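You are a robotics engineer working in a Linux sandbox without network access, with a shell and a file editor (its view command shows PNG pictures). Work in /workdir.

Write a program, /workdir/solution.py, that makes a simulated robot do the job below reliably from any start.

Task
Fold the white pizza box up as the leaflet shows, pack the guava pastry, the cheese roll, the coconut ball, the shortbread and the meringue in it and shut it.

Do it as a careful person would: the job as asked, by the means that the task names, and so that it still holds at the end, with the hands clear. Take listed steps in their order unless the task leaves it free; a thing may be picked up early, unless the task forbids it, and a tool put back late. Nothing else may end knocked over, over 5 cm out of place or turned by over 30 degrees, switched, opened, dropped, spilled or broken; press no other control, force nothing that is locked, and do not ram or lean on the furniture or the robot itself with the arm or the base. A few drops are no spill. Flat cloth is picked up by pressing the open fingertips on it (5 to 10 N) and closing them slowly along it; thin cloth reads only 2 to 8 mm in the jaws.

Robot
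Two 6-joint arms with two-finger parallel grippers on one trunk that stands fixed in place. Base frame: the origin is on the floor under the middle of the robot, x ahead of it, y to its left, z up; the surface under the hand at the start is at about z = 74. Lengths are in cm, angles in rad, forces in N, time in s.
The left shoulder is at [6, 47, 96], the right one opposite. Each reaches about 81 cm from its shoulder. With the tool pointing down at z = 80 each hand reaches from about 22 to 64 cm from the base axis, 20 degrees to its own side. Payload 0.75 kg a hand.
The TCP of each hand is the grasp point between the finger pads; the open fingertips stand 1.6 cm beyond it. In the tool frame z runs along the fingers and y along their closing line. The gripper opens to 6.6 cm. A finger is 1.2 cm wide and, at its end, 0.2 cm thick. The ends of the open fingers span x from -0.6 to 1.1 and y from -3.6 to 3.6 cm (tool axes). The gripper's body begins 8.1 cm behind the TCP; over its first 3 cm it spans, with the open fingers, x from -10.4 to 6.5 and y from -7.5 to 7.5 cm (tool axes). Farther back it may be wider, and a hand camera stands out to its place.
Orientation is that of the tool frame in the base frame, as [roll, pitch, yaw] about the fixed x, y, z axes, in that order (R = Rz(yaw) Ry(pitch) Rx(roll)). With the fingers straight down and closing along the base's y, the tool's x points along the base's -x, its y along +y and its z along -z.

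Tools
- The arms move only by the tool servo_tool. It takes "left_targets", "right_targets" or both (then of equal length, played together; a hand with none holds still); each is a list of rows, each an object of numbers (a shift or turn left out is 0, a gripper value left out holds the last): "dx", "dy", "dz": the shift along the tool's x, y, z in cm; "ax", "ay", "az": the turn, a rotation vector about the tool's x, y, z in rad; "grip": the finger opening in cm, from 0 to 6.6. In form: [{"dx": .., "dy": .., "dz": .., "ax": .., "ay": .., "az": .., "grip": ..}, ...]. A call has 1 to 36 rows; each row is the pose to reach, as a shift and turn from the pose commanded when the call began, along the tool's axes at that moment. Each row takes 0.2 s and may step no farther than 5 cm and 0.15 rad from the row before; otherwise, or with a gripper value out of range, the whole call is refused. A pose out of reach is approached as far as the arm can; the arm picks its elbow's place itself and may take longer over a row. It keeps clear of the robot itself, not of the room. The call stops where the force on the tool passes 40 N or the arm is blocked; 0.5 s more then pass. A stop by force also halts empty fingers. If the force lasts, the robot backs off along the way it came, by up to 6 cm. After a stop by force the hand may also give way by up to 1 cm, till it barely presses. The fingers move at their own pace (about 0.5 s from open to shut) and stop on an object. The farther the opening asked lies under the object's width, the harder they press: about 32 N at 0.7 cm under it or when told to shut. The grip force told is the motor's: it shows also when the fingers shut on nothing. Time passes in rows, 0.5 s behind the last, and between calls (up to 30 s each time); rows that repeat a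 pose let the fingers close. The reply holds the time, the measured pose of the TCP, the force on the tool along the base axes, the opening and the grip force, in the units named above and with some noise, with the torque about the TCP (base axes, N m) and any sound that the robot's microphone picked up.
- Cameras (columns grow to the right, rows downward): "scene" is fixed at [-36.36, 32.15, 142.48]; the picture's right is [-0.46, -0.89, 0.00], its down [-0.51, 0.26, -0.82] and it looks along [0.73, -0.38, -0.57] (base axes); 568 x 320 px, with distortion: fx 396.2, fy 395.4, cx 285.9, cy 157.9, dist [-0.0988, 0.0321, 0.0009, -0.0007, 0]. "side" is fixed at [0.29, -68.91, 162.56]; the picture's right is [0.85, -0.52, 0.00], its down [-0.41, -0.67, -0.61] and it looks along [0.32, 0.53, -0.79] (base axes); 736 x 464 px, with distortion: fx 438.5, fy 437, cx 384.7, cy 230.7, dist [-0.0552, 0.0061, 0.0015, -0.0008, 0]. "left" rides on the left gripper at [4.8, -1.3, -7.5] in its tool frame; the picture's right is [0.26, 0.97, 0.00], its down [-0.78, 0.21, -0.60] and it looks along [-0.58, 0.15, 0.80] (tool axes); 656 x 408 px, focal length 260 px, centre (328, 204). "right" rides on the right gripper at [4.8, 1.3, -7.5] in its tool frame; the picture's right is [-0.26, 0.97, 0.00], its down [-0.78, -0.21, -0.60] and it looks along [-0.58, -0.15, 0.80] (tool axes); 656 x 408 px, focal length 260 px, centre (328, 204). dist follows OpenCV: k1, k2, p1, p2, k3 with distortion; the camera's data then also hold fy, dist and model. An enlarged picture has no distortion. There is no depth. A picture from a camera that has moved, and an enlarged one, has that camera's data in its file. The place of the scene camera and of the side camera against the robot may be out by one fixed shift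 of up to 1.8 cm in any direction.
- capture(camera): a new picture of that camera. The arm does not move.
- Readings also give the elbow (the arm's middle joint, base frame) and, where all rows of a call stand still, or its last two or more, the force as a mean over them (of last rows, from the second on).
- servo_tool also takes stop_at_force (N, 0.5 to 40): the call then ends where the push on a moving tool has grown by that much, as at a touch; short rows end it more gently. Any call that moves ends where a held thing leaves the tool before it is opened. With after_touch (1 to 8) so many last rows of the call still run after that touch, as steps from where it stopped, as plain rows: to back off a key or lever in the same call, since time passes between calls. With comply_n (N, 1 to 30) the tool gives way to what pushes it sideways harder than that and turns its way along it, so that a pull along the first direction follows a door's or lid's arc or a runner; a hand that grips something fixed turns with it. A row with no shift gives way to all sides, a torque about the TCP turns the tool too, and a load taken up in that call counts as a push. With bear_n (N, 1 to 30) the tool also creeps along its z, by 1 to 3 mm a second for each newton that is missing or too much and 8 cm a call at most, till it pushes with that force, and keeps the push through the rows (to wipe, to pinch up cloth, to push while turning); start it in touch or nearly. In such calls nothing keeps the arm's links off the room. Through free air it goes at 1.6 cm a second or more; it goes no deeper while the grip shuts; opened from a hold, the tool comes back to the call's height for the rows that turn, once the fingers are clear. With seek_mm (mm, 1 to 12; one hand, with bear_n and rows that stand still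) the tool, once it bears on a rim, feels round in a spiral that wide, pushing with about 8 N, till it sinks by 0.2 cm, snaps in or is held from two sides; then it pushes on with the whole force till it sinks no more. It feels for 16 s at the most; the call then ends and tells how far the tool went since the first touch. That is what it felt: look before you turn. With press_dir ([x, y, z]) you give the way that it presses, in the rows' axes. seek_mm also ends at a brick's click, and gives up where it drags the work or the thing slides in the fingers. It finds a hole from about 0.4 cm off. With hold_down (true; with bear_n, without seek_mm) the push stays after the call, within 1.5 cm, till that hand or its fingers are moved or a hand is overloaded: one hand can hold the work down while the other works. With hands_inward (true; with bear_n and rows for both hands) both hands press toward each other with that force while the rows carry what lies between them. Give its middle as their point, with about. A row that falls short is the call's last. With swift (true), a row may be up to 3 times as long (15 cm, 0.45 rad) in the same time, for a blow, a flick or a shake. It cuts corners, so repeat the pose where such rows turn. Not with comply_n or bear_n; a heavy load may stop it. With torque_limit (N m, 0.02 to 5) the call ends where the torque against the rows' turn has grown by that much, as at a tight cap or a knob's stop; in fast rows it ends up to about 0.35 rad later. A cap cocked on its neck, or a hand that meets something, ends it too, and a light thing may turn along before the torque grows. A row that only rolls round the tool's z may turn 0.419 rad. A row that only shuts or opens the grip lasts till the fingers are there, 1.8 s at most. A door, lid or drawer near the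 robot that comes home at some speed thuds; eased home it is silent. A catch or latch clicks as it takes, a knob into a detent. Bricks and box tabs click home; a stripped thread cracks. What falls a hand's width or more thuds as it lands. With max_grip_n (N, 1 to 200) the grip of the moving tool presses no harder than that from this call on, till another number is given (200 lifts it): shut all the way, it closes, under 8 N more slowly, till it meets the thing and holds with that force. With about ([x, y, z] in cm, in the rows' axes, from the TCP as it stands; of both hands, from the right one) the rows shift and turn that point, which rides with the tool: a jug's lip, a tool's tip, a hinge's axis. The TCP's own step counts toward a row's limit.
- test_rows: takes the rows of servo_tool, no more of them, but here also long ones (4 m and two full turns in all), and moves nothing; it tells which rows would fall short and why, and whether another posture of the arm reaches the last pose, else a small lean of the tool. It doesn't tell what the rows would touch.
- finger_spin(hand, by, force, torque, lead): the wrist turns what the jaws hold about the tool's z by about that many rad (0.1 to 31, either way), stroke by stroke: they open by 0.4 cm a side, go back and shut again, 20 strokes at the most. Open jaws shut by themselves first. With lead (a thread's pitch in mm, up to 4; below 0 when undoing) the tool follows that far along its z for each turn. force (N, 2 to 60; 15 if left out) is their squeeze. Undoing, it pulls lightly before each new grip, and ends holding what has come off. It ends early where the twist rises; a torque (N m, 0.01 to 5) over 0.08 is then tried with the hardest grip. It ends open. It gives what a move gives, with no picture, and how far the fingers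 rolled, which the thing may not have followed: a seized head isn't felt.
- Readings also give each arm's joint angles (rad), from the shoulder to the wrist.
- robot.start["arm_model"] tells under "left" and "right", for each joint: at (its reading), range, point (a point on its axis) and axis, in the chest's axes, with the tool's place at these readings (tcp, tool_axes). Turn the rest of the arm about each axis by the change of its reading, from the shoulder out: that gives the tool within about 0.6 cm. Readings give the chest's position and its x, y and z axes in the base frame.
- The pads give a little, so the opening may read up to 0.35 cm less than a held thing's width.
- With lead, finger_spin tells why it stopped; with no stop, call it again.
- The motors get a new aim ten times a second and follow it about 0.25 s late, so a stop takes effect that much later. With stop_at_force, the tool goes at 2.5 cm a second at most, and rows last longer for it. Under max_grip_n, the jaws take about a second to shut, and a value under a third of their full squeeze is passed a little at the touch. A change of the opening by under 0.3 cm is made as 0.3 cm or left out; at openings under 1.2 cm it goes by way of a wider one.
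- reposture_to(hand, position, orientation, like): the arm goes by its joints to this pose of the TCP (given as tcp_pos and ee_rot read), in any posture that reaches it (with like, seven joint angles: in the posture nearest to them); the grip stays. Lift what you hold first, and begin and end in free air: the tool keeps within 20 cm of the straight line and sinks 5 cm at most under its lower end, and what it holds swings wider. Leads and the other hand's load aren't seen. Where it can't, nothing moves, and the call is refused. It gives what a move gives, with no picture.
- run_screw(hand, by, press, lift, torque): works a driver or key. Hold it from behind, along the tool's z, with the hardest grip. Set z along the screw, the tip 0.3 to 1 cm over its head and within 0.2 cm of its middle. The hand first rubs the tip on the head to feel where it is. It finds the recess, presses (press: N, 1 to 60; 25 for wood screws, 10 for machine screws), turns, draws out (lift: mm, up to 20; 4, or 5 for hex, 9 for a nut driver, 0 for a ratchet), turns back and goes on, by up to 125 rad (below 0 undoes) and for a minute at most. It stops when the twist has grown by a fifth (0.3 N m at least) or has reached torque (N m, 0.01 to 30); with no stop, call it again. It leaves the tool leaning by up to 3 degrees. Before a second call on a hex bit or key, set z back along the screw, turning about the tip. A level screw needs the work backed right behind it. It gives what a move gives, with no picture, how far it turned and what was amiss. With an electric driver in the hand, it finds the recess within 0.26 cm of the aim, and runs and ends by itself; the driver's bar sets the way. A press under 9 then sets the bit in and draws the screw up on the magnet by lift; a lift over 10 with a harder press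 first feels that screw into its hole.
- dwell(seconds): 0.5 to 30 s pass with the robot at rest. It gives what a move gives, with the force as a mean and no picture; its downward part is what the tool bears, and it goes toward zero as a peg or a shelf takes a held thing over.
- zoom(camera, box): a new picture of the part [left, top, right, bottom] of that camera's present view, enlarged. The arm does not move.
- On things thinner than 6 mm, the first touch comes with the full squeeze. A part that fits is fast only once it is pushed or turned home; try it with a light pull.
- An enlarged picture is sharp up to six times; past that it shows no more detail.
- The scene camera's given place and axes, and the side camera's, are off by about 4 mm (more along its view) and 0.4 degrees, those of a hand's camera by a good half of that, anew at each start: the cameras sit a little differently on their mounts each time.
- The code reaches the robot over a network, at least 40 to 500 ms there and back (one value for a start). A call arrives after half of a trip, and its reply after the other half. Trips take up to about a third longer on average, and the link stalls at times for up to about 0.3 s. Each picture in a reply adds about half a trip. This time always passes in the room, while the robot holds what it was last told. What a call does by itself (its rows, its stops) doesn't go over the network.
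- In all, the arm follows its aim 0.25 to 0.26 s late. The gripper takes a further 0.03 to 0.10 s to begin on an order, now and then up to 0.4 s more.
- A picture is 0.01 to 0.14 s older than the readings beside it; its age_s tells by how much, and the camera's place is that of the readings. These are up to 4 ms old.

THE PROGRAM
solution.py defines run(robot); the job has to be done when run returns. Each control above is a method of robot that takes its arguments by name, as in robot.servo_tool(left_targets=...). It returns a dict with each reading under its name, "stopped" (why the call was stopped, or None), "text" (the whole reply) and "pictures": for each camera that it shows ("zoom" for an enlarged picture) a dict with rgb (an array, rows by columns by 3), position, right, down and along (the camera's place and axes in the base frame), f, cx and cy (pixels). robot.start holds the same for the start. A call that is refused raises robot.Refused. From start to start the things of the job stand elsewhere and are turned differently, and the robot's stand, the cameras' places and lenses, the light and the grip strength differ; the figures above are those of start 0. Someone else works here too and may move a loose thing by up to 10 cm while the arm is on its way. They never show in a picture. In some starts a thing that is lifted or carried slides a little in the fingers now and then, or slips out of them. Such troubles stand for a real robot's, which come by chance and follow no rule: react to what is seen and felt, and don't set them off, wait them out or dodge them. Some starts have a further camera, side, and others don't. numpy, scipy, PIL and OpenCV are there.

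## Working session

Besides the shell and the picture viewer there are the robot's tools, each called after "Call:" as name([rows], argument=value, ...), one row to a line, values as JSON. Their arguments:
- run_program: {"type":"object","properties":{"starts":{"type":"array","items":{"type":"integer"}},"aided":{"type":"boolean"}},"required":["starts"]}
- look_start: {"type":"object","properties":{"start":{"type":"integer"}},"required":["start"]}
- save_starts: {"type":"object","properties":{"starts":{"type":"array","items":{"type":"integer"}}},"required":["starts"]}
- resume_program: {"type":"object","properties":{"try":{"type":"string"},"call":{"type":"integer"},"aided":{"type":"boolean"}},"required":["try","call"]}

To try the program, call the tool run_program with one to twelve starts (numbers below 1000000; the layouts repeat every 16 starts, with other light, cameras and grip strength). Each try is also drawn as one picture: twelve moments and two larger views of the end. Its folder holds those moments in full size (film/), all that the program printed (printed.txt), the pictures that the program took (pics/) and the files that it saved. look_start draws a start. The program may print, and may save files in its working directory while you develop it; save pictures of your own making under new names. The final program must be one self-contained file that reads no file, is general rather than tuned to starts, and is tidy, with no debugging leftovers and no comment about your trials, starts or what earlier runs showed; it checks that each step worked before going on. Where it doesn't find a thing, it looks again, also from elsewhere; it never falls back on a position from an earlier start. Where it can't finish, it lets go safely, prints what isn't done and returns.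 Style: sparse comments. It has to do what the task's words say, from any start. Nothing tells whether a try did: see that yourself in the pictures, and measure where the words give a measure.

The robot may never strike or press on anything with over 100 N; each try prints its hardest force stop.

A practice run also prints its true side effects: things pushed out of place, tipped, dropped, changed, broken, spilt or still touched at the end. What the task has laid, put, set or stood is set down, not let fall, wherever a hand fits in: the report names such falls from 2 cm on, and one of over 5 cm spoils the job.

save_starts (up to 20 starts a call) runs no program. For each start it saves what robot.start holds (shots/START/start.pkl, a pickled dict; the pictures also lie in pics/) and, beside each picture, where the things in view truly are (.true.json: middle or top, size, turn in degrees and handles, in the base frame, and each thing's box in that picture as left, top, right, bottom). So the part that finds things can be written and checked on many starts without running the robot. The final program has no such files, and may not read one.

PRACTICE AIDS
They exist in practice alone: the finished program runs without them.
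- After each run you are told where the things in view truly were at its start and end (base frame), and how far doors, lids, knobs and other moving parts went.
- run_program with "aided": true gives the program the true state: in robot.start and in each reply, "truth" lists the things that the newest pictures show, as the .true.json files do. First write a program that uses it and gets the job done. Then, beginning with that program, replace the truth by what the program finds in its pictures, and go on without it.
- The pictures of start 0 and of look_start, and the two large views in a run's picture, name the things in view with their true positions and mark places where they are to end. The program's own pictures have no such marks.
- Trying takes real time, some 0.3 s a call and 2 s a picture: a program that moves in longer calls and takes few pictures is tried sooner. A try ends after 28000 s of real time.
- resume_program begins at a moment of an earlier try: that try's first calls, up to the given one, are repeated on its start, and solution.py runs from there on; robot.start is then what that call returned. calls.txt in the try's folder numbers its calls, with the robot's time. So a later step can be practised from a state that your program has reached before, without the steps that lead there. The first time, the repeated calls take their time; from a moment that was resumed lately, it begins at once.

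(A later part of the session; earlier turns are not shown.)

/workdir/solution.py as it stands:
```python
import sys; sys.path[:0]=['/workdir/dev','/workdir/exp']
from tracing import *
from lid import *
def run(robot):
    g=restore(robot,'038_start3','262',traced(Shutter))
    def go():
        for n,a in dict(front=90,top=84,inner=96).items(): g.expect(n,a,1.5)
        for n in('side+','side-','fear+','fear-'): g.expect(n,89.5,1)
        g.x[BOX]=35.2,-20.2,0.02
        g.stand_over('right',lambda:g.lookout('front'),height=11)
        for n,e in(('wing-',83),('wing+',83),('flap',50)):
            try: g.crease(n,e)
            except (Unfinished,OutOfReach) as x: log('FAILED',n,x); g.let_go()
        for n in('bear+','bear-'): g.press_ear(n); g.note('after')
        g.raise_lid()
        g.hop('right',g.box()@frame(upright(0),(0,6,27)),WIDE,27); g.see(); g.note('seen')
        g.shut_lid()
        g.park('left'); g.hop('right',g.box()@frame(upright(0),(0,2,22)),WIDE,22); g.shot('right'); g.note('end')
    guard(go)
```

```bash
cd /workdir; cat dev/fold.py dev/roll.py
```

```text
from hands import *

# name: (middle of the stroke on the crease, way out, panels that rise together)
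FLAPS = {'side+': ((11.15, 0), (1, 0), ['side+']), 'side-': ((-11.15, 0), (-1, 0), ['side-']),
         'wing+': ((10.65, -25), (1, 0), ['wing+']), 'wing-': ((-10.65, -25), (-1, 0), ['wing-']),
         'flap': ((0, -32.78), (0, -1), ['flap']), 'top': ((0, 14.45), (0, 1), ['top', 'inner']),
         'front': ((0, 9.65), (0, 1), ['front', 'top', 'inner'])}
LENGTH = {'side': 4.8, 'wing': 4.05, 'flap': 4.12, 'front': 4.8, 'top': 0.69, 'inner': 4.58}
BENCH = (41.0, -29.0)
FLARE = 0.094
ELASTIC, SET = 16.5, 0.6


def turn2(degrees):
    c, s = np.cos(np.radians(degrees)), np.sin(np.radians(degrees))
    return np.array([[c, -s], [s, c]])


def outer_face(chain):
    """Points along the lower face of hinged panels, given as (name, fold) from the first crease on."""
    root, angle, out = np.zeros(2), 0.0, []
    for name, fold in chain:
        angle, length = angle + max(fold, 0), LENGTH[name.strip('+-')]
        out.append(root + np.c_[np.linspace(0, length, 50), np.full(50, -THICK / 2)] @ turn2(angle).T)
        root = root + turn2(angle)[:, 0] * length
    return np.vstack(out)


def span(chain, depth=0.0, tilt=0.0):
    """Opening at which the outer finger meets a flap while the inner tip stands behind its crease."""
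    a, b = ((outer_face(chain) + [depth + 0.2, -THICK / 2]) @ turn2(tilt)).T
    return (a - FLARE * b)[b >= min(-0.3, b.max() - 0.01)].max() - 0.2


class Stance:
    """Hand poses astride a crease, with the inner fingertip on the panel behind it."""

    def __init__(self, box, point, way, yaw=None, lean=0.0):
        self.box, self.point, self.way = box, np.array([*point, THICK]), np.array([*way, 0.0])
        self.yaw = (0 if way[1] else np.pi / 2) if yaw is None else yaw
        self.lean = lean

    def __call__(self, depth, tilt, opening, lift=0.0, down=0.0, inward=0.0, share=0.0, grip=None):
        lean = np.radians(self.lean)
        R = rv(np.cross(self.way, UP) * np.radians(tilt))
        half = R @ self.way * (opening / 2 + 0.2)
        foot = self.point - (depth + 0.2) * self.way + (lift + 0.5 * abs(lean)) * UP
        T = frame(R @ rv(self.way * lean) @ rv(UP * self.yaw) @ DOWN, foot + half)
        force = self.box[:3, :3] @ (-down * UP - inward * self.way)
        return (self.box @ T, opening if grip is None else grip,
                np.r_[force, np.cross(self.box[:3, :3] @ half * (share - 1), force)])

    def depth(self, arm):
        """How far behind the crease the inner fingertip stands."""
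        tips = apply(inv(self.box) @ arm.pose(), [[0, s * (arm.opening / 2 + 0.2), 0] for s in (1, -1)])
        return ((self.point - tips) @ self.way).max() - 0.2


class Folder(Hands):
    def chain(self, name, more=0.0):
        return [(n, self.folds[n] + more * (n == name)) for n in FLAPS[name][2]]

    def angle(self, name):
        return max(0.0, self.folds[name] + self.folds['inner'] * (name == 'top'))

    def stance(self, name, box=None):
        """A stance that the wrist can tilt in; it leans sideways if it must and the flap is already off the table."""
        arm, flat, best = self.arms['right'], self.angle(name) < 9 and name != 'front', None
        for lean, half_turns in [(k, n) for k in ((0,) if flat else (0, -12, 12, -20, 20)) for n in (0, 1)]:
            S = Stance(self.box() if box is None else box, *FLAPS[name][:2], lean=lean)
            S.yaw -= np.pi * half_turns
            q, S.most = arm.posture(S(2, 0, 4.5)[0]), 0
            for tilt in range(12, 52, 3) if q is not None else ():
                q, miss = arm.solve(S(2, tilt, 4.5)[0], q)
                if miss > 0.1 or not arm.allows(q) or q[4] < 0.22:
                    break
                S.most = tilt
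            if S.most >= (15 if flat else 51) and (best is None or S.most > best.most + 3):
                best = S
            if S.most == 51:
                break
        return best

    def step_off(self, S, path, depth):
        """Open and straighten the hand while it still holds the card down, then lift it."""
        arm = self.arms['right']
        for _ in range(2):
            if self.move('right', path + [S(depth, 0, WIDE, lift=0.5), S(depth, 0, WIDE, lift=7 + 3 * (self.folds['top'] > 70))]):
                return self.learn('right')
            path = [(raised(arm.pose(arm.aim), 0.3), WIDE)]
        self.let_go()

    def pry(self, name, attempt=0, most=44):
        """Pinch a low flap's edge against the card behind its crease, and tilt the hand to raise it.

        Gives the least and the most that it may have been bent to."""
        S, arm, rest = self.stance(name), self.arms['right'], self.angle(name)
        S.point += np.cross(S.way, UP) * (0, 1.5, -1.5)[attempt % 3]
        reach = 5.65 if name == 'front' else span(self.chain(name))
        flat = rest < 4 and name != 'front'
        tilt = -(2.3, 2.8, 2.0, 3.2)[attempt % 4] if flat else -1.2
        squeeze = ((11.5, 10, 12.5)[attempt % 3] if flat else 10 if rest < 9 else 7.5) - 2.5 * (name == 'top' and attempt < 2)
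        d = WIDE - 0.45 - reach
        way_in = [S(d - 1.5, tilt, WIDE, lift=k) for k in (9, 1.2)] if name == 'front' else [S(d, tilt, WIDE, lift=6)]
        ok = self.move('right', way_in + [S(d, tilt, WIDE, lift=k) for k in (1.1, 0.15)] + [S(d, tilt, WIDE, down=17, share=0.5)]
                       + [S(d, tilt, reach + d - 0.6, down=17, inward=2, share=0.5)] * 3, 1.5, max_grip_n=squeeze)
        if name == 'front':
            ok = ok and self.move('right', [S(d, tilt, reach + d - 0.6, down=17, inward=2, grip=reach + d - 1.6)] * 3)
        self.note('close')
        w, d = arm.opening, S.depth(arm)
        tilts = [t for t in (-0.5, 1, 2.5, 4, 6, 8, 10, 12, 14, 16, 18, 21, 24, 27, 30, 33, 36, 39, 42, 44, 48) if t <= min(most, S.most)]
        if ok:
            self.move('right', [S(d, t, w - t * (t + 2 * rest) / 2400, down=23 if flat else 21, inward=8 if flat else 6,
                                  grip=max(0, w - 1 - t / 25)) for t in tilts], 1.0, 0.09)
            self.note('tilt')
        stayed, d = ok and arm.opening > arm.grip + 0.3, S.depth(arm)
        self.step_off(S, [S(d, tilts[-1] * 0.6, min(WIDE, arm.opening + 1), down=12), S(d, 0, WIDE, down=12)] * ok, d)
        return rest + tilts[-1] * stayed, rest + 1.8 * tilts[-1]

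    def sweep(self, name, top):
        """Close the outer finger on a raised flap, whose edge slides up it as the flap bends over."""
        S, rest = self.stance(name), self.angle(name)
        d = min(4.2 if top > 140 else 3.6, WIDE - 0.5 - span(self.chain(name)))

        def at(angle, slack=0.0, **push):
            tilt = np.clip(angle - (68 if name == 'top' else 80), 0, 48)
            return S(d, tilt, np.clip(span(self.chain(name, angle - rest), d, tilt) + slack, 0, WIDE), **push)

        angles = np.linspace(rest, top, int((top - rest) / 7) + 2)
        self.move('right', [S(d, 0, WIDE, lift=k) for k in (6, 1.2, 0.1)] + [S(d, 0, WIDE, down=19, inward=3)]
                  + [at(a, down=21, inward=4) for a in angles] + [at(top, down=23, inward=4)] * 8 * (top > 140), 2, 0.11, max_grip_n=13)
        self.note(f'sweep {d:.1f} {top:.0f}')
        self.step_off(S, [at(a, 0.2, down=15) for a in np.linspace(min(top, 145), 85, 5)[1:]] + [S(d, 0, WIDE, down=12)], d)
        return top - 30, top + 10

    def flatten(self, name):
        """Lay a raised flap right over onto the card behind its crease."""
        S = self.stance(name)
        d = min(4.7, WIDE - 0.4 - span(self.chain(name)))
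        arc = [(20, 6.3), (35, 5.5), (45, 4.0), (45, 3.0), (45, 1.9 if name == 'top' else 1.5)]
        ok = self.move('right', [S(d, 0, WIDE, lift=7), S(d, 0, WIDE, lift=1.2), S(d, 0, WIDE, lift=0.1), S(d, 0, WIDE, down=19, inward=3)]
                       + [S(d, *p, down=20, inward=3) for p in arc], 2, 0.11, max_grip_n=15)
        self.note(f'flatten {d:.1f}')
        self.step_off(S, [S(d, *p, down=15) for p in arc[-2::-1]] + [S(d, 0, WIDE, down=12)], d)
        return 125, 165

    def lookout(self, name):
        """Where the hand stands to look at a flap."""
        depth, lift = (6.5, 10) if name == 'front' else (4.5, 8) if name == 'top' else (2.5, 8)
        return (self.stance(name) or Stance(self.box(), *FLAPS[name][:2]))(depth, 0, WIDE, lift=lift)[0]

    def judge(self, name, low, high):
        """See where a flap has come to rest."""
        angles = np.linspace(low, high + 2, int((high - low) / 9) + 2)
        guesses = [{name: a} for a in angles]
        if name == 'front':
            guesses = [{'front': a, 'top': t, **{e: max(self.folds[e], 56 + a / 3) for e in ('fear+', 'fear-')}}
                       for a in angles for t in (self.folds['top'], self.folds['top'] - 9)]
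        if name.startswith('side') and high > 76:
            for ear in ('fear', 'bear'):
                self.expect(ear + name[-1], -5, 4)
        self.hop('right', self.lookout(name), WIDE, 10 if name == 'front' else 7)
        self.see('right', guesses, 1.3)

    def can_crease(self, name, box):
        S = Stance(box, *FLAPS[name][:2])
        first = S(min(3.6, WIDE - 0.5 - span(self.chain(name))), -2, WIDE)[0]
        return all(self.reaches('right', T) for T in (first, raised(first, 7))) and self.stance(name, box) is not None

    def crease(self, name, enough, top=133):
        """Bend a flap again and again until it stays up at the angle wanted."""
        deep = pries = 0
        for _ in range(24):
            if self.angle(name) >= enough - 5 * deep:
                return
            if not self.make_room(BENCH, lambda box: self.can_crease(name, box)):
                raise Unfinished(f'there is no room to fold the {name}')
            if np.linalg.norm(gap(self.lookout(name), self.arms['right'].pose()) * [1, 1, 0.5, 9, 9, 9]) > 3.5:
                self.stand_over('right', lambda: self.lookout(name), height=10 if self.folds['top'] > 30 else 8)
                continue
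            before = self.angle(name)
            if name == 'front':
                peaks = self.pry(name, 0, 48 if before < 15 else 42)
            elif before < 30:
                peaks, pries = self.pry(name, pries), pries + 1
            elif before < 58:
                peaks = self.sweep(name, 133)
            else:
                peaks, deep = self.flatten(name) if name != 'side' + name[-1] else self.sweep(name, top), deep + 1
            self.note('up')
            self.judge(name, *np.maximum(before, SET * (np.array(peaks) - ELASTIC)))
        raise Unfinished(f'the {name} does not stay up')

    def swing_ear(self, name, pivot, arc, back, rests):
        """With one fingertip planted inside the corner, swing the other round it, taking the ear along."""
        sx, sy = (1 if name[-1] == '+' else -1), (1 if name[0] == 'f' else -1)

        def at(box, swing, opening, **more):
            way = (sx * np.sin(np.radians(swing)), sy * np.cos(np.radians(swing)))
            return Stance(box, (sx * pivot[0], sy * pivot[1]), way, -np.radians(swing) * sx * sy)(0, 5, opening, **more)

        if not self.make_room(BENCH, lambda box: all(self.reaches('right', at(box, *p)[0]) for p in (arc[0], arc[-1]))):
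            raise Unfinished(f'there is no room to fold the {name}')
        self.stand_over('right', lambda: at(self.box(), *arc[0], lift=7)[0])
        B, before = self.box(), self.folds[name]
        ok = self.move('right', [at(B, *arc[0], lift=1), at(B, *arc[0], lift=0.1)] + [at(B, *p, down=18) for p in arc[:1] + arc],
                       2, 0.11, max_grip_n=200)
        self.note('ear')
        if ok and self.move('right', [at(B, *p, down=15) for p in back] + [at(B, *back[-1], lift=0.7), at(B, back[-1][0], WIDE, lift=7)], 2.5, 0.125):
            self.learn('right')
        else:
            self.let_go()
        side = 'side' + name[-1]
        if self.folds['inner'] + self.folds['top'] < 160:
            self.expect(side, min(self.folds[side], 69), 5)
        self.see('right', [{name: a} for a in (*rests, before)])

    def tuck_ear(self, name):
        arc = ((40, 6.6), (20, 6.0), (0, 5.2), (-20, 4.2), (-32, 3.2), (-38, 2.3))
        for _ in range(5):
            if self.folds[name] > 55:
                return
            self.swing_ear(name, (9.8, 5.7), arc, (arc[-2], (-10, 5.5)), (64, 52, 40))
        raise Unfinished(f'the {name} does not stay in')
from fold import *

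GRASP, PRESS = 4.0, -5.5
ROLLING = (35.0, -21.0)
PARK = {'right': frame(upright(0), (30, -48, 102)), 'left': frame(upright(-60), (33, 18, 98))}


class Roller(Folder):
    def park(self, side):
        self.hop(side, PARK[side], WIDE, 20)

    def learn_left(self):
        """Look at the box from several sides with the left hand, to learn that arm's errors."""
        self.park('right')
        self.park('left')
        good = 0
        for p, yaw, lean, toward in (((-2, 18, 21), -90, 5, 110), ((-4, 13, 16), -20, 15, 120), ((-4, 8, 14), 60, 32, 120),
                                     ((-5, 13, 12), -90, 25, 115), ((-5, 12, 12), -150, 25, 115), ((-5, 9, 12), -90, 35, 120)):
            T = self.box() @ frame(upright(yaw, lean, toward), p)
            if self.reaches('left', T):
                self.hop('left', T, WIDE, 14)
                view = self.shot('left')
                good += self.best_fit('left', view, [self.x]) if good else self.search('left', view, 12, False)
                self.note('learn', 'left')
        self.park('left')
        if good < 2:
            raise Unfinished('the left hand does not see the box')

    def poke(self, box, fold, clear=0.0, force=0.0):
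        """The left hand's shut tips on the inner wall, with the front wall upright and the rest folded this far."""
        share = self.folds['top'] / max(1.0, self.folds['top'] + self.folds['inner'])
        top = min(fold * share, 95) if share > 0.5 else max(self.folds['top'], fold - 130)
        F = panel_frames({'front': 88, 'top': top, 'inner': fold - top})['inner']
        normal = -F[:3, 2]
        R = upright(-90, np.interp(fold, [60, 135], [42, 28]), np.interp(fold, [60, 135], [115, 128]))
        off = THICK / 2 + abs(normal @ R[:, :2]) @ [0.5, 0.2] + clear
        T = frame(R, apply(F, [PRESS, 18.9, 0]) + off * normal)
        return box @ T, 0.0, np.r_[box[:3, :3] @ (-force * normal), 0, 0, 0]

    def roll_in(self, up=85.0):
        B, rest = self.box(), self.folds['front']
        S, left = Stance(B, (GRASP, 9.65), (0, 1)), self.arms['left']
        d = min(2.6, WIDE - 0.45 - span(self.chain('front')))
        curl = [(n, self.folds[n]) for n in ('top', 'inner')]

        def hold(depth, tilt, front=up, **more):
            return S(depth, tilt, min(WIDE, span([('front', front)] + curl, depth, tilt) - 0.1), **more)

        self.hop('right', S(d, 0, WIDE, lift=10)[0], WIDE, 10)
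        self.move('right', [S(d, 0, WIDE, lift=1.2), S(d, 0, WIDE, lift=0.1), S(d, 0, WIDE, down=19, inward=3)]
                  + [hold(d, np.interp(a, [rest, rest + 15, up], [0, 8, 9]), a, down=20, inward=4)
                     for a in np.linspace(rest, up, 9)], 2, max_grip_n=15)
        self.note('raised')
        self.move('right', [hold(d, t, down=20, inward=4) for t in (10, 20, 30, 40, 47)], 2, 0.09)
        self.note('tilted')
        self.hop('left', self.poke(B, 45, 6)[0], 0, 16)
        self.note('near', 'left')
        self.move('left', [self.poke(B, 45, 1)] + [self.poke(B, f, force=2) for f in (55, 65, 75, 85)], 0.8)
        self.note('poke 85', 'left')
        for attempt in range(4):
            for low in ((98, 102, 106, 110, 112) if attempt == 0 else (108, 111, 114, 114)):
                self.move('left', [self.poke(B, low, force=4)] * 2 + [self.poke(B, 88 + 0.65 * (low - 98))] * 2, 0.8)
                self.note(f'dither {low}', 'left')
            self.move('left', [self.poke(B, f, force=4) for f in (105, 112, 120, 120)], 0.6)
            self.note('poke 120', 'left')
            if self.error('left')[2] < 0.6:
                break
        self.finish(B, S, d, hold)

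    def finish(self, B, S, d, hold):
        left, right = self.arms['left'], self.arms['right']
        self.move('right', [hold(d, 47, lift=0.4)] + [hold(*p, 83, lift=0.5) for p in ((3.7, 42), (4.7, 32), (5.6, 18), (6.0, 6), (6.1, 0))]
                  + [hold(6.1, 0, down=15)], 1.5, 0.09)
        self.note('regrasp')
        self.move('left', [self.poke(B, f, force=5) for f in (130, 138)], 0.6)
        self.note('poke 140', 'left')
        self.move('right', [hold(k, 0, 89, lift=0.35) for k in (6.1, 5.3, 4.5, 3.8, 3.3)], 0.6, max_grip_n=200)
        self.note('closing')
        T = left.pose(left.aim)
        self.move('left', [(T @ frame(p=[0, 0, -by]), 0) for by in (1, 9)])
        self.note('left off', 'left')
        for k in range(12):
            w = right.opening
            if w < 1.05:
                break
            self.move('right', [S(w - 0.3, (5, 8, 2)[k % 3], w, lift=0.2, grip=max(0, w - 1.0))] * 3, 0.6)
            self.note('squeeze')
        self.move('right', [S(0.75, 5, right.opening, lift=0.3, grip=0)] * 5)
        self.note('squeezed')
        self.move('right', [S(1.0, 3, right.opening + 0.5, lift=0.4)] * 3)
        self.note('eased')
        self.move('right', [S(1.2, 0, 2, lift=0.8), S(2, 0, 3.5, lift=1), S(3.5, 0, WIDE, lift=1), S(3.5, 0, WIDE, lift=10)], 2)
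        self.note('free')
        self.park('left')

    def ready_to_roll(self):
        def suits(box):
            S = Stance(box, (GRASP, 9.65), (0, 1))
            return (all(self.reaches('left', self.poke(box, *p)[0]) for p in ((45, 6), (85, -1), (112, -1), (140, -1), (140, 3)))
                    and all(self.reaches('right', S(*p, lift=h)[0]) for *p, h in ((2.6, 0, WIDE, 10), (2.6, 0, WIDE, 0), (2.6, 47, 5, 0))))

        if not self.make_room(ROLLING, suits):
            raise Unfinished('there is no room to roll the front wall in')
        self.learn_left()
        self.stand_over('right', lambda: self.lookout('front'), height=11)
```

```bash
cd /workdir; cat dev/lid.py dev/tracing.py dev/dbg.py dev/util.py; cat runs/037_start3/solution.py
```

```text
from roll import *

PINCH = np.array([[-1.0, 0, 0], [0, 0, 1], [0, 1, 0]])
PACKING, SHUTTING = (32.0, -12.0), (37.0, -14.0)
RIM = (-5, 9.2, 4.95)
THUMB = (6.5, -28.4, -THICK / 2)


def astride(a, b, up):
    """Hand pose and opening with the fingertips at two points and the wrist as near the given way as may be."""
    y = (b - a) / np.linalg.norm(b - a)
    z = (up @ y) * y - up
    z /= np.linalg.norm(z)
    return frame(np.c_[np.cross(y, z), y, z], (a + b) / 2), np.linalg.norm(b - a)


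def pitched(degrees):
    return np.array([0, np.sin(np.radians(degrees)), np.cos(np.radians(degrees))])


class Shutter(Roller):
    def press_ear(self, name):
        """Bend a back ear as far as it goes, or the back wall would jam under it."""
        arc = ((35, 6.4), (35, 5.0), (41, 3.7), (55, 3.0), (68, 2.8), (85, 2.9), (92, 3.0))
        self.swing_ear(name, (4.6, 7.0), arc, arc[-2:1:-1] + tuple((35, w) for w in np.arange(3.9, 5.8, 0.25)), (84, 76, 68))

    def roomy(self, stops, leans, towards, yaws=range(-135, 181, 45)):
        """Turns of a shut hand that clear the box at all these stops, each a point and the folds then; best first."""
        found = []
        for turn in ((y, k, t) for k in leans for t in towards for y in yaws):
            room = 1.5
            for p, folds in stops:
                room = min(room, leeway({**self.folds, **folds}, frame(upright(*turn), p), 0)) if room > 0.1 else 0
            if room > 0.1:
                found.append((0.01 * turn[1] - room, turn))
        return [turn for _, turn in sorted(found)]

    def aim_left(self, box, stops, turns):
        """The first of these turns in which the left hand reaches all the stops."""
        arm = self.arms['left']
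        for turn in turns:
            poses = [box @ frame(upright(*turn), p) for p, _ in stops]
            if all(off_platform(T) and arm.spans(T) for T in poses) and all(arm.posture(T) is not None for T in poses):
                self.choice = turn
                return upright(*turn)
        return None

    def anchorage(self, point, folds):
        stops = [(np.array(point) + step, folds) for step in ((0, 0, 0.2), (0, 0.5, 6.5 - 0.7 * point[2]), (0, 7, 8 - 0.7 * point[2]))]
        return stops, self.roomy(stops, (12, 20, 26, 31, 36, 42, 48), (90, 105, 120), (-90, 90, 0))

    def anchor(self, stops, turns, force=15.0):
        """Hold the tray down with the left hand's shut fingertips; gives the way out again."""
        B = self.box()
        R = self.aim_left(B, stops, turns)
        if R is None:
            raise Unfinished('the left hand cannot hold the box')
        way = [B @ frame(R, p) for p, _ in stops]
        self.hop('left', way[2], 0, 11)
        self.move('left', [(way[1], 0), (raised(way[0], 1), 0), (way[0], 0), (way[0], 0, np.r_[-force * UP, 0, 0, 0])], 2)
        self.note(f'anchor {self.choice}', 'left')
        return [(T, 0) for T in way]

    def flap_hold(self, box, back, lid, grip=0.0, out=0.0):
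        flap = 90 + np.interp(back + lid, [0, 30, 110], [0, 10, 25]) - back - lid
        F = panel_frames({'back': back, 'lid': lid, 'flap': flap})['flap']
        return box @ F @ frame(PINCH, (3, -34.3 - out, 0)), grip

    def raise_lid(self):
        """Hold the tray down and lift the lid by its flap until the back wall stands."""
        hold = self.anchorage((-3, -1, THICK), {})
        if not self.make_room(PACKING, lambda box: self.reaches('right', self.flap_hold(box, 92, 24)[0]) and self.aim_left(box, *hold) is not None):
            raise Unfinished('there is no room to raise the lid')
        self.stand_over('right', lambda: self.flap_hold(self.box(), 0, 0, out=7)[0])
        B = self.box()
        way_out = self.anchor(*hold, 20)
        self.move('right', [self.flap_hold(B, 0, 0, w, out) for w, out in ((WIDE, 0), (4, 0), (2, 0), (1, 0), (0, 0), (0, 0))], 2, max_grip_n=200)
        self.note('pinched')
        for part in (((3, 8), (6, 16)), ((12, 22), (20, 25)), ((30, 26), (42, 25)), ((55, 24), (70, 22)), ((80, 22), (88, 22), (92, 22))):
            self.move('right', [self.flap_hold(B, *p) for p in part], 1.2, 0.08)
            self.note(f'lift {part[-1]}')
        self.move('right', [self.flap_hold(B, *p) for p in ((80, 20), (65, 16), (52, 12), (46, 10))], 1.8)
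        self.note('eased')
        self.move('right', [self.flap_hold(B, 46, 10, w, out) for w, out in ((2, 0), (WIDE, 0), (WIDE, 6))])
        self.move('left', way_out)
        self.note('raised')
        for name, angle in (('back', 44), ('lid', 12), ('bear+', 72), ('bear-', 72)):
            self.expect(name, angle, 8)

    def behind_lid(self, box, back, lid, off=0.0):
        """The shut fingertips on the lid's outer face."""
        pitch = np.interp(back + lid, [70, 120, 150], [62, 52, 30])
        F = panel_frames({'back': back, 'lid': lid})['lid']
        return box @ frame(upright(0, pitch, -90), apply(F, np.array(THUMB) - (off + 0.15) * UP)), 0.0

    def on_flap(self, box, lid, reach, depth):
        """One fingertip stays on the lid, the other lies this far ahead of it and this far under the lid's face."""
        F = panel_frames({'back': 88, 'lid': lid})['lid']
        a = np.array(THUMB) - 0.1 * UP
        T, opening = astride(apply(F, a), apply(F, a + [0, -reach, depth]), -F[:3, 2])
        return box @ T, min(opening, WIDE)

    def shut_lid(self):
        B, rest = self.box(), np.array([self.folds['back'], self.folds['lid']])
        over = np.array([88.0, 33.0])
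        way_out = self.anchor(*self.anchorage(RIM, {'back': 88, 'lid': 63}), 14)
        near = self.behind_lid(B, *rest, off=3)[0]
        self.hop('right', near @ frame(p=[0, 0, -4]), 0, 28)
        self.note('behind')
        self.move('right', [(near, 0)] + [self.behind_lid(B, *(rest + u * (over - rest))) for u in np.linspace(0, 1, 12)], 1.5)
        self.note('over')
        for lid in (42, 52, 63):
            self.move('right', [self.behind_lid(B, 88, lid)], 0.7)
            self.note(f'wings {lid}')
        self.move('right', [self.on_flap(B, 63, *p) for p in ((1.5, -0.1), (3, -0.3), (5, -0.5), (6.5, -0.5), (6.3, 2.0), (5.0, 2.3), (4.0, 2.3), (3.1, 2.2))], 1.0)
        self.note('flap in')
        for lid in (72, 78, 83):
            self.move('right', [self.on_flap(B, lid, 3.1, 2.2)], 0.8)
            self.note(f'lower {lid}')
        self.move('right', [self.on_flap(B, *p) for p in ((83, 5.2, 2.0), (84, 5.2, -0.5), (85, 3.5, -0.3))], 0.8)
        self.note('on top')
        T, opening = self.on_flap(B, 91, 3.5, 0)
        self.move('right', [(T, opening)] + [(T, opening, np.r_[-10 * UP, 0, 0, 0])] * 3, 0.6)
        self.note('pressed')
        self.move('right', [(T, opening)] + [(raised(T, by), opening) for by in (1, 2, 3)], 0.6)
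        self.note('eased')
        self.move('right', [(raised(T, 12), WIDE)], 1.5)
        self.move('left', way_out)
        self.note('shut')
from dbg import *
import dbg
def traced(cls):
    class T(cls):
        def note(s,tag,side='right'): dbg._state(s,tag,side); s.keep()
        def keep(s):
            if isinstance(s.robot,Counted):
                d={k:v for k,v in s.__dict__.items() if k not in('robot','seen','reply','shots')}
                pickle.dump((s.robot.n,d),open(f'ck_{s.robot.n}.pkl','wb'))
        def best_fit(s,side,view,guesses,*a):
            x0=s.x.copy(); P0=s.P.copy(); ok=super().best_fit(side,view,guesses,*a); f=s.seen[1]; tr=s.reply.get('truth',[]); b=tbox(tr); tf=tfolds(tr)
            if f:
                fo=dict(zip(FOLDS,f['x'][FOLD])); e=f['x'][BOX]-b[0] if b else np.zeros(3)
                log(f'   {"ok" if ok else "NO"} {side[0]} #{s.robot.n} n{f["count"]} s{f["share"]:.2f} u{f["surprise"]:.0f} at({f["x"][BOX][0]:.1f} {f["x"][BOX][1]:.1f} {np.degrees(f["x"][BOX][2]):.1f}) off({e[0]:.1f} {e[1]:.1f} {np.degrees(e[2]):.1f})',' '.join(f'{k}={v:.0f}'+(f'!{tf[k]:.0f}' if k in tf and abs(tf[k]-v)>3 else '') for k,v in fo.items() if abs(v-x0[FOLD][FOLDS.index(k)])>1.5 or P0[FOLD,FOLD][FOLDS.index(k)].max()>9 or abs(tf.get(k,v)-v)>3))
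            else: log('   NO fit')
            pickle.dump(dict(side=side,rgb=cv2.imencode('.jpg',view.rgb,[cv2.IMWRITE_JPEG_QUALITY,97])[1],K=view.K,x=x0,P=P0,q=s.arms[side].q,w=s.arms[side].opening,truth=tr,guesses=guesses),open(f'look_{s.robot.n}.pkl','wb'))
            return ok
    return T
def guard(f):
    import traceback; t=time.time(); log('begin',time.strftime('%T'))
    try: f()
    except Exception: log(traceback.format_exc()[-900:])
    log('end',time.strftime('%T'),round(time.time()-t),'cpu',round(time.process_time()))
from rig import *
import pickle
from PIL import Image
np.set_printoptions(precision=2,suppress=True,linewidth=200)
NAMES={'front wall':'front','wall top':'top','inner wall':'inner','back wall':'back','lid':'lid','lid flap':'flap','left side':'side+','right side':'side-','left front ear':'fear+','right front ear':'fear-','left back ear':'bear+','right back ear':'bear-','left lid wing':'wing+','right lid wing':'wing-'}
def tbox(truth):
    for t in truth:
        if t['name']=='white pizza box': return np.array([*t['centre'][:2],np.radians((t['yaw']%360)-180)]),t['centre'][2],t['tilt']
    return None
def tfolds(truth): return {NAMES[t['name'][16:]]:t['now'] for t in truth if 'now' in t and t['name'][16:] in NAMES}
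def draw(view,pose,folds={},k=1):
    im=cv2.resize(view.rgb,None,fx=k,fy=k,interpolation=cv2.INTER_CUBIC)
    idx,loc,uv,n,kind=visible_edges(view,pose,folds)
    for p,c in zip(uv,kind): cv2.circle(im,(int((p[0]+.5)*k*8-4),int((p[1]+.5)*k*8-4)),6,[(255,0,0),(0,0,255),(255,0,255)][c],-1,cv2.LINE_AA,3)
    return im
LOG=None
def log(*a):
    global LOG
    LOG=LOG or open('log.txt','w')
    print(*a,file=LOG,flush=True)
def state(g,tag='',side='right'):
    tr=g.reply.get('truth',[]); b=tbox(tr); B=g.box(); a=g.arms[side]
    log(f'{tag:10s} t={g.reply["clock"]:.0f} tip',apply(inv(B),a.pose()[:3,3]),'err',B[:3,:3].T@g.error(side)[:3],'F',B[:3,:3].T@a.force,'w',a.opening,g.reply[side+'_grip_force'],
        'box',b and (b[0][:2],round(np.degrees(b[0][2])),b[1],b[2]),{k:v for k,v in tfolds(tr).items() if abs(v)>0.5},[l for l in g.reply['text'].split('\n') if 'sound' in l or 'heard' in l or 'click' in l] or '')
def snap(g,cam,at,half=16,name=None):
    v=View(g.robot.start['pictures'][cam]) if not hasattr(g,'cams') else g.cams[cam]
    p=apply(g.box(),at); u=v.project(v.pose,p); r=v.K[0,0]*half/np.linalg.norm(p-v.pose[:3,3]); ry=r*v.h/v.w
    return g.robot.zoom(camera=cam,box=[int(max(0,u[0]-r)),int(max(0,u[1]-ry)),int(min(v.w,u[0]+r)),int(min(v.h,u[1]+ry))])
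def hand(g,p,yaw=0,tilt=(0,0,0)):
    return g.box()@frame(rv(np.radians(tilt))@rv([0,0,np.radians(yaw)])@DOWN,p)
def calibrate(g,truth):
    g.x[BOX]=tbox(truth)[0]
    for k,(p,yaw,tilt) in enumerate((([0,-4,18],0,(0,0,0)),([-2,-12,12],90,(0,0,0)),([-6,0,8],90,(10,25,0)),([4,8,9],-90,(-15,-15,0)),([-4,-4,8],0,(0,0,0)))):
        g.travel('right',hand(g,p,yaw,tilt),6.6)
        v=g.picture('right')
        if k==0: log('mount',g.fit_mount('right',v),g.x[6:9])
        ok=g.look('right',v); f=g.seen[1]
        log(ok,f['count'],round(f['share'],2),round(f['surprise'],1),'dq',np.degrees(g.x[:6]),g.x[6:9],g.x[14:15],g.x[BOX],'qerr',np.degrees(g.arms['right'].q-g.arms['right'].aim),g.arms['right'].way,g.error('right')[:3])

class Counted:
    def __init__(s,robot,n=0): s._r=robot; s.n=n; s.start=robot.start; s.Refused=robot.Refused
    def __getattr__(s,k):
        f=getattr(s._r,k)
        def call(**kw):
            s.n+=1
            return f(**kw)
        return call
def ckpt(g,name):
    d={k:v for k,v in g.__dict__.items() if k not in('robot','seen')}
    d.setdefault('cams',{c:View(p) for c,p in g.robot.start['pictures'].items() if c in CAM})
    pickle.dump((g.robot.n,d),open(f'ck_{name}.pkl','wb')); log('CKPT',name,'call',g.robot.n)
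def restore(robot,run,name,cls=None):
    import glob
    n,d=pickle.load(open(glob.glob(f'/workdir/runs/{run}*/ck_{name}.pkl')[0],'rb'))
    cls=cls or Rig; g=cls.__new__(cls); g.__dict__.update(d); g.robot=Counted(robot,n); g.store(g.x,g.P); return g
def state(g,tag='',side='right'):
    tr=g.reply.get('truth',[]); b=tbox(tr); B=g.box(); a=g.arms[side]; T=inv(B)@a.pose()
    known={'clock','chest position','chest axes'}
    extra=[l for l in g.reply['text'].split('\n') if not l.startswith(('left_','right_','clock','chest','right joints','left joints'))]
    log(f'{tag:9s} #{getattr(g.robot,"n",0)} tips',apply(T,[0,a.opening/2,0]),apply(T,[0,-a.opening/2,0]),'err',(B[:3,:3].T@g.error(side)[:3]).round(1),'F',(B[:3,:3].T@a.force).round(0),'w',a.opening,g.reply[side+'_grip_force'],
        'box',b and (*b[0][:2].tolist(),round(np.degrees(b[0][2])),b[1],b[2]),{k:round(v,1) for k,v in tfolds(tr).items() if abs(v)>0.25},extra or '')
def state(g,tag='',side='right'):
    tr=g.reply.get('truth',[]); b=tbox(tr); B=g.box(); a=g.arms[side]; T=inv(B)@a.pose()
    extra=[l[:70] for l in g.reply['text'].split('\n') if not l.startswith(('left_','right_','clock','chest','right joints','left joints','stops so far'))]
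    log(f'{tag:9s} #{getattr(g.robot,"n",0)} t{g.reply["clock"]:.0f} tips',apply(T,[0.,a.opening/2,0]),apply(T,[0.,-a.opening/2,0]),'err',(B[:3,:3].T@g.error(side)[:3]).round(1),'F',(B[:3,:3].T@a.force).round(0),'w',a.opening,g.reply[side+'_grip_force'],
        'box',b and (*b[0][:2].tolist(),round(np.degrees(b[0][2])),b[1],b[2]),{k:round(v,1) for k,v in tfolds(tr).items() if abs(v)>0.25},extra or '')
def pinch(g,c,u,a,w,back=0.5,z=0.28,grip=None,yaw=None,roll=0):
    """inner tip 'back' behind crease point c, outward direction u, tilt a"""
    u=np.array([*u,0.]); R=rv(np.cross(u,UP)*np.radians(a))
    p=np.array([*c,z])-back*u+R@u*w/2
    yaw=(0 if abs(u[1])>0.5 else 90) if yaw is None else yaw
    return g.box()@frame(R@rv(u*np.radians(roll))@rv([0,0,np.radians(yaw)])@DOWN,p),w if grip is None else grip
def sync(g):
    b=tbox(g.reply.get('truth',[]))
    if b: g.x[BOX][:2]=b[0][:2]+g.off if hasattr(g,'off') else b[0][:2]
    if b and abs(g.x[BOX][2]-b[0][2])>0.01: g.x[BOX][2]=b[0][2]
def fold(g,n): return tfolds(g.reply.get('truth',[])).get(n,np.nan)
_state=state
def state(g,tag='',side='right'):
    _state(g,tag,side); save(g)
def save(g):
    if not hasattr(g,'cams'): g.cams={c:View(p) for c,p in g.robot.start['pictures'].items() if c in CAM}
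    for v in g.cams.values(): v.rgb=None
    d={k:v for k,v in g.__dict__.items() if k not in('robot','seen','trace','reply')}
    pickle.dump((g.robot.n,d),open(f'ck_{g.robot.n}.pkl','wb'))
_restore=restore
def restore(robot,run,name,cls=None):
    g=_restore(robot,run,name,cls); g.reply=robot.start; return g
def corner(L,th):
    t=np.radians(th); return np.array([L*np.cos(t)+0.14*np.sin(t),0.14+L*np.sin(t)-0.14*np.cos(t)])
def stuck(L,d,th0,phi0,th):
    I=np.array([-d,0.28]); p=np.radians(phi0); s=(corner(L,th0)-I)@[-np.sin(p),np.cos(p)]
    v=corner(L,th)-I; phi=np.arctan2(v[1],v[0])-np.arcsin(s/np.linalg.norm(v))
    return np.degrees(phi),np.sqrt(v@v-s*s)-0.094*max(s,0)
SPOT={'side+':((11.15,0),(1,0),4.8),'side-':((-11.15,0),(-1,0),4.8),'wing+':((10.65,-25),(1,0),4.05),'wing-':((-10.65,-25),(-1,0),4.05),'flap':((0,-32.78),(0,-1),4.12),'inner':((0,15.14),(0,1),4.58)}
def restore(robot,run,name,cls=None):
    g=_restore(robot,run,name,cls); g.reply=robot.start
    for a in g.arms.values():
        if not hasattr(a,'push'): a.push=np.zeros(6); a.led=np.zeros(6)
    return g
DATA=[]
def rec(g,side='right'):
    a=g.arms[side]
    DATA.append((a.aim+a.led+a.bias+a.band*a.way,a.q,a.force,np.array(g.reply[side+'_ft_torque']),a.chain(a.q)[1],a.way.copy(),a.push,g.reply['stopped']))
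    pickle.dump(DATA,open('data.pkl','wb'))

def _state(g,tag='',side='right'):
    tr=g.reply.get('truth',[]); b=tbox(tr); B=g.box(); a=g.arms[side]; T=inv(B)@a.pose()
    extra=[l[:110] for l in g.reply['text'].split('\n') if l and not l.startswith(('left_','right_','clock','chest','right joints','left joints','stops so far'))]
    f=lambda v,n=1:'('+' '.join(f'{x:.{n}f}' for x in v)+')'
    log(f'{tag:9s} #{getattr(g.robot,"n",0)} t{g.reply["clock"]:.0f} {side[0]}',f(apply(T,[0.,a.opening/2,0])),f(apply(T,[0.,-a.opening/2,0])),'e'+f(B[:3,:3].T@g.error(side)[:3]),'F'+f(B[:3,:3].T@a.force,0),f'w{a.opening:.2f}/{g.reply[side+"_grip_force"]:.0f}',
        'box'+f([*b[0][:2],np.degrees(b[0][2]),b[1]-74.1,b[2]]) if b else '',' '.join(f'{k}={v:.0f}' for k,v in tfolds(tr).items() if abs(v)>2),*extra)
import json,glob,pickle
import numpy as np, cv2
from PIL import Image
def project(pic,P):
    d=np.asarray(P,float)-np.asarray(pic['position'])
    z=d@np.asarray(pic['along']); z=np.where(z>1e-3,z,1e-3)
    x=d@np.asarray(pic['right'])/z; y=d@np.asarray(pic['down'])/z
    if pic.get('dist') is not None:
        k1,k2,p1,p2,k3=pic['dist']; r=np.minimum(x*x+y*y,2.5); g=1+k1*r+k2*r*r+k3*r**3
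        x,y=x*g+2*p1*x*y+p2*(r+2*x*x), y*g+p1*(r+2*y*y)+2*p2*x*y
    return np.stack([pic['cx']+pic['f']*x,pic['cy']+pic.get('fy',pic['f'])*y],-1)
def truth(s):
    T={}
    for f in glob.glob(f'/workdir/shots/{s}/pics/*.true.json'):
        for t in json.load(open(f))['things']: T[t['name']]=t
    return T
def start(s): return pickle.load(open(f'/workdir/shots/{s}/start.pkl','rb'))
def loadpic(base):
    p=json.load(open(base+'.json')); p={k:(np.array(v) if isinstance(v,list) else v) for k,v in p.items()}
    p['rgb']=np.array(Image.open(base+'.png').convert('RGB')); return p
def boxpose(T):
    b=T['white pizza box']; 
    return np.array(b['centre'][:2]),np.radians(b['yaw']-180)
def rectify(pic,c,th,xr,yr,res,z=74.3,off=-0.5):
    # picture: columns = -Y (box), rows = -X (box)
    X,Y=np.meshgrid(np.arange(xr[1],xr[0],-res),np.arange(yr[1],yr[0],-res),indexing='ij')
    P=np.stack([c[0]+X*np.cos(th)-Y*np.sin(th),c[1]+X*np.sin(th)+Y*np.cos(th),X*0+z],-1)
    uv=(project(pic,P)+off).astype(np.float32)
    return cv2.remap(pic['rgb'],uv[...,0],uv[...,1],cv2.INTER_CUBIC)
import sys; sys.path[:0]=['/workdir/dev','/workdir/exp']
from tracing import *
from roll import *
def run(robot):
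    g=traced(Roller)(Counted(robot))
    def go():
        g.survey()
        for n in('side+','side-'): g.crease(n,78,147)
        for n in('fear+','bear+','bear-','fear-'): g.tuck_ear(n)
        g.crease('top',73); g.crease('front',37)
        g.ready_to_roll(); g.roll_in()
        g.stand_over('right',lambda:g.lookout('front'),height=11)
    guard(go)
```

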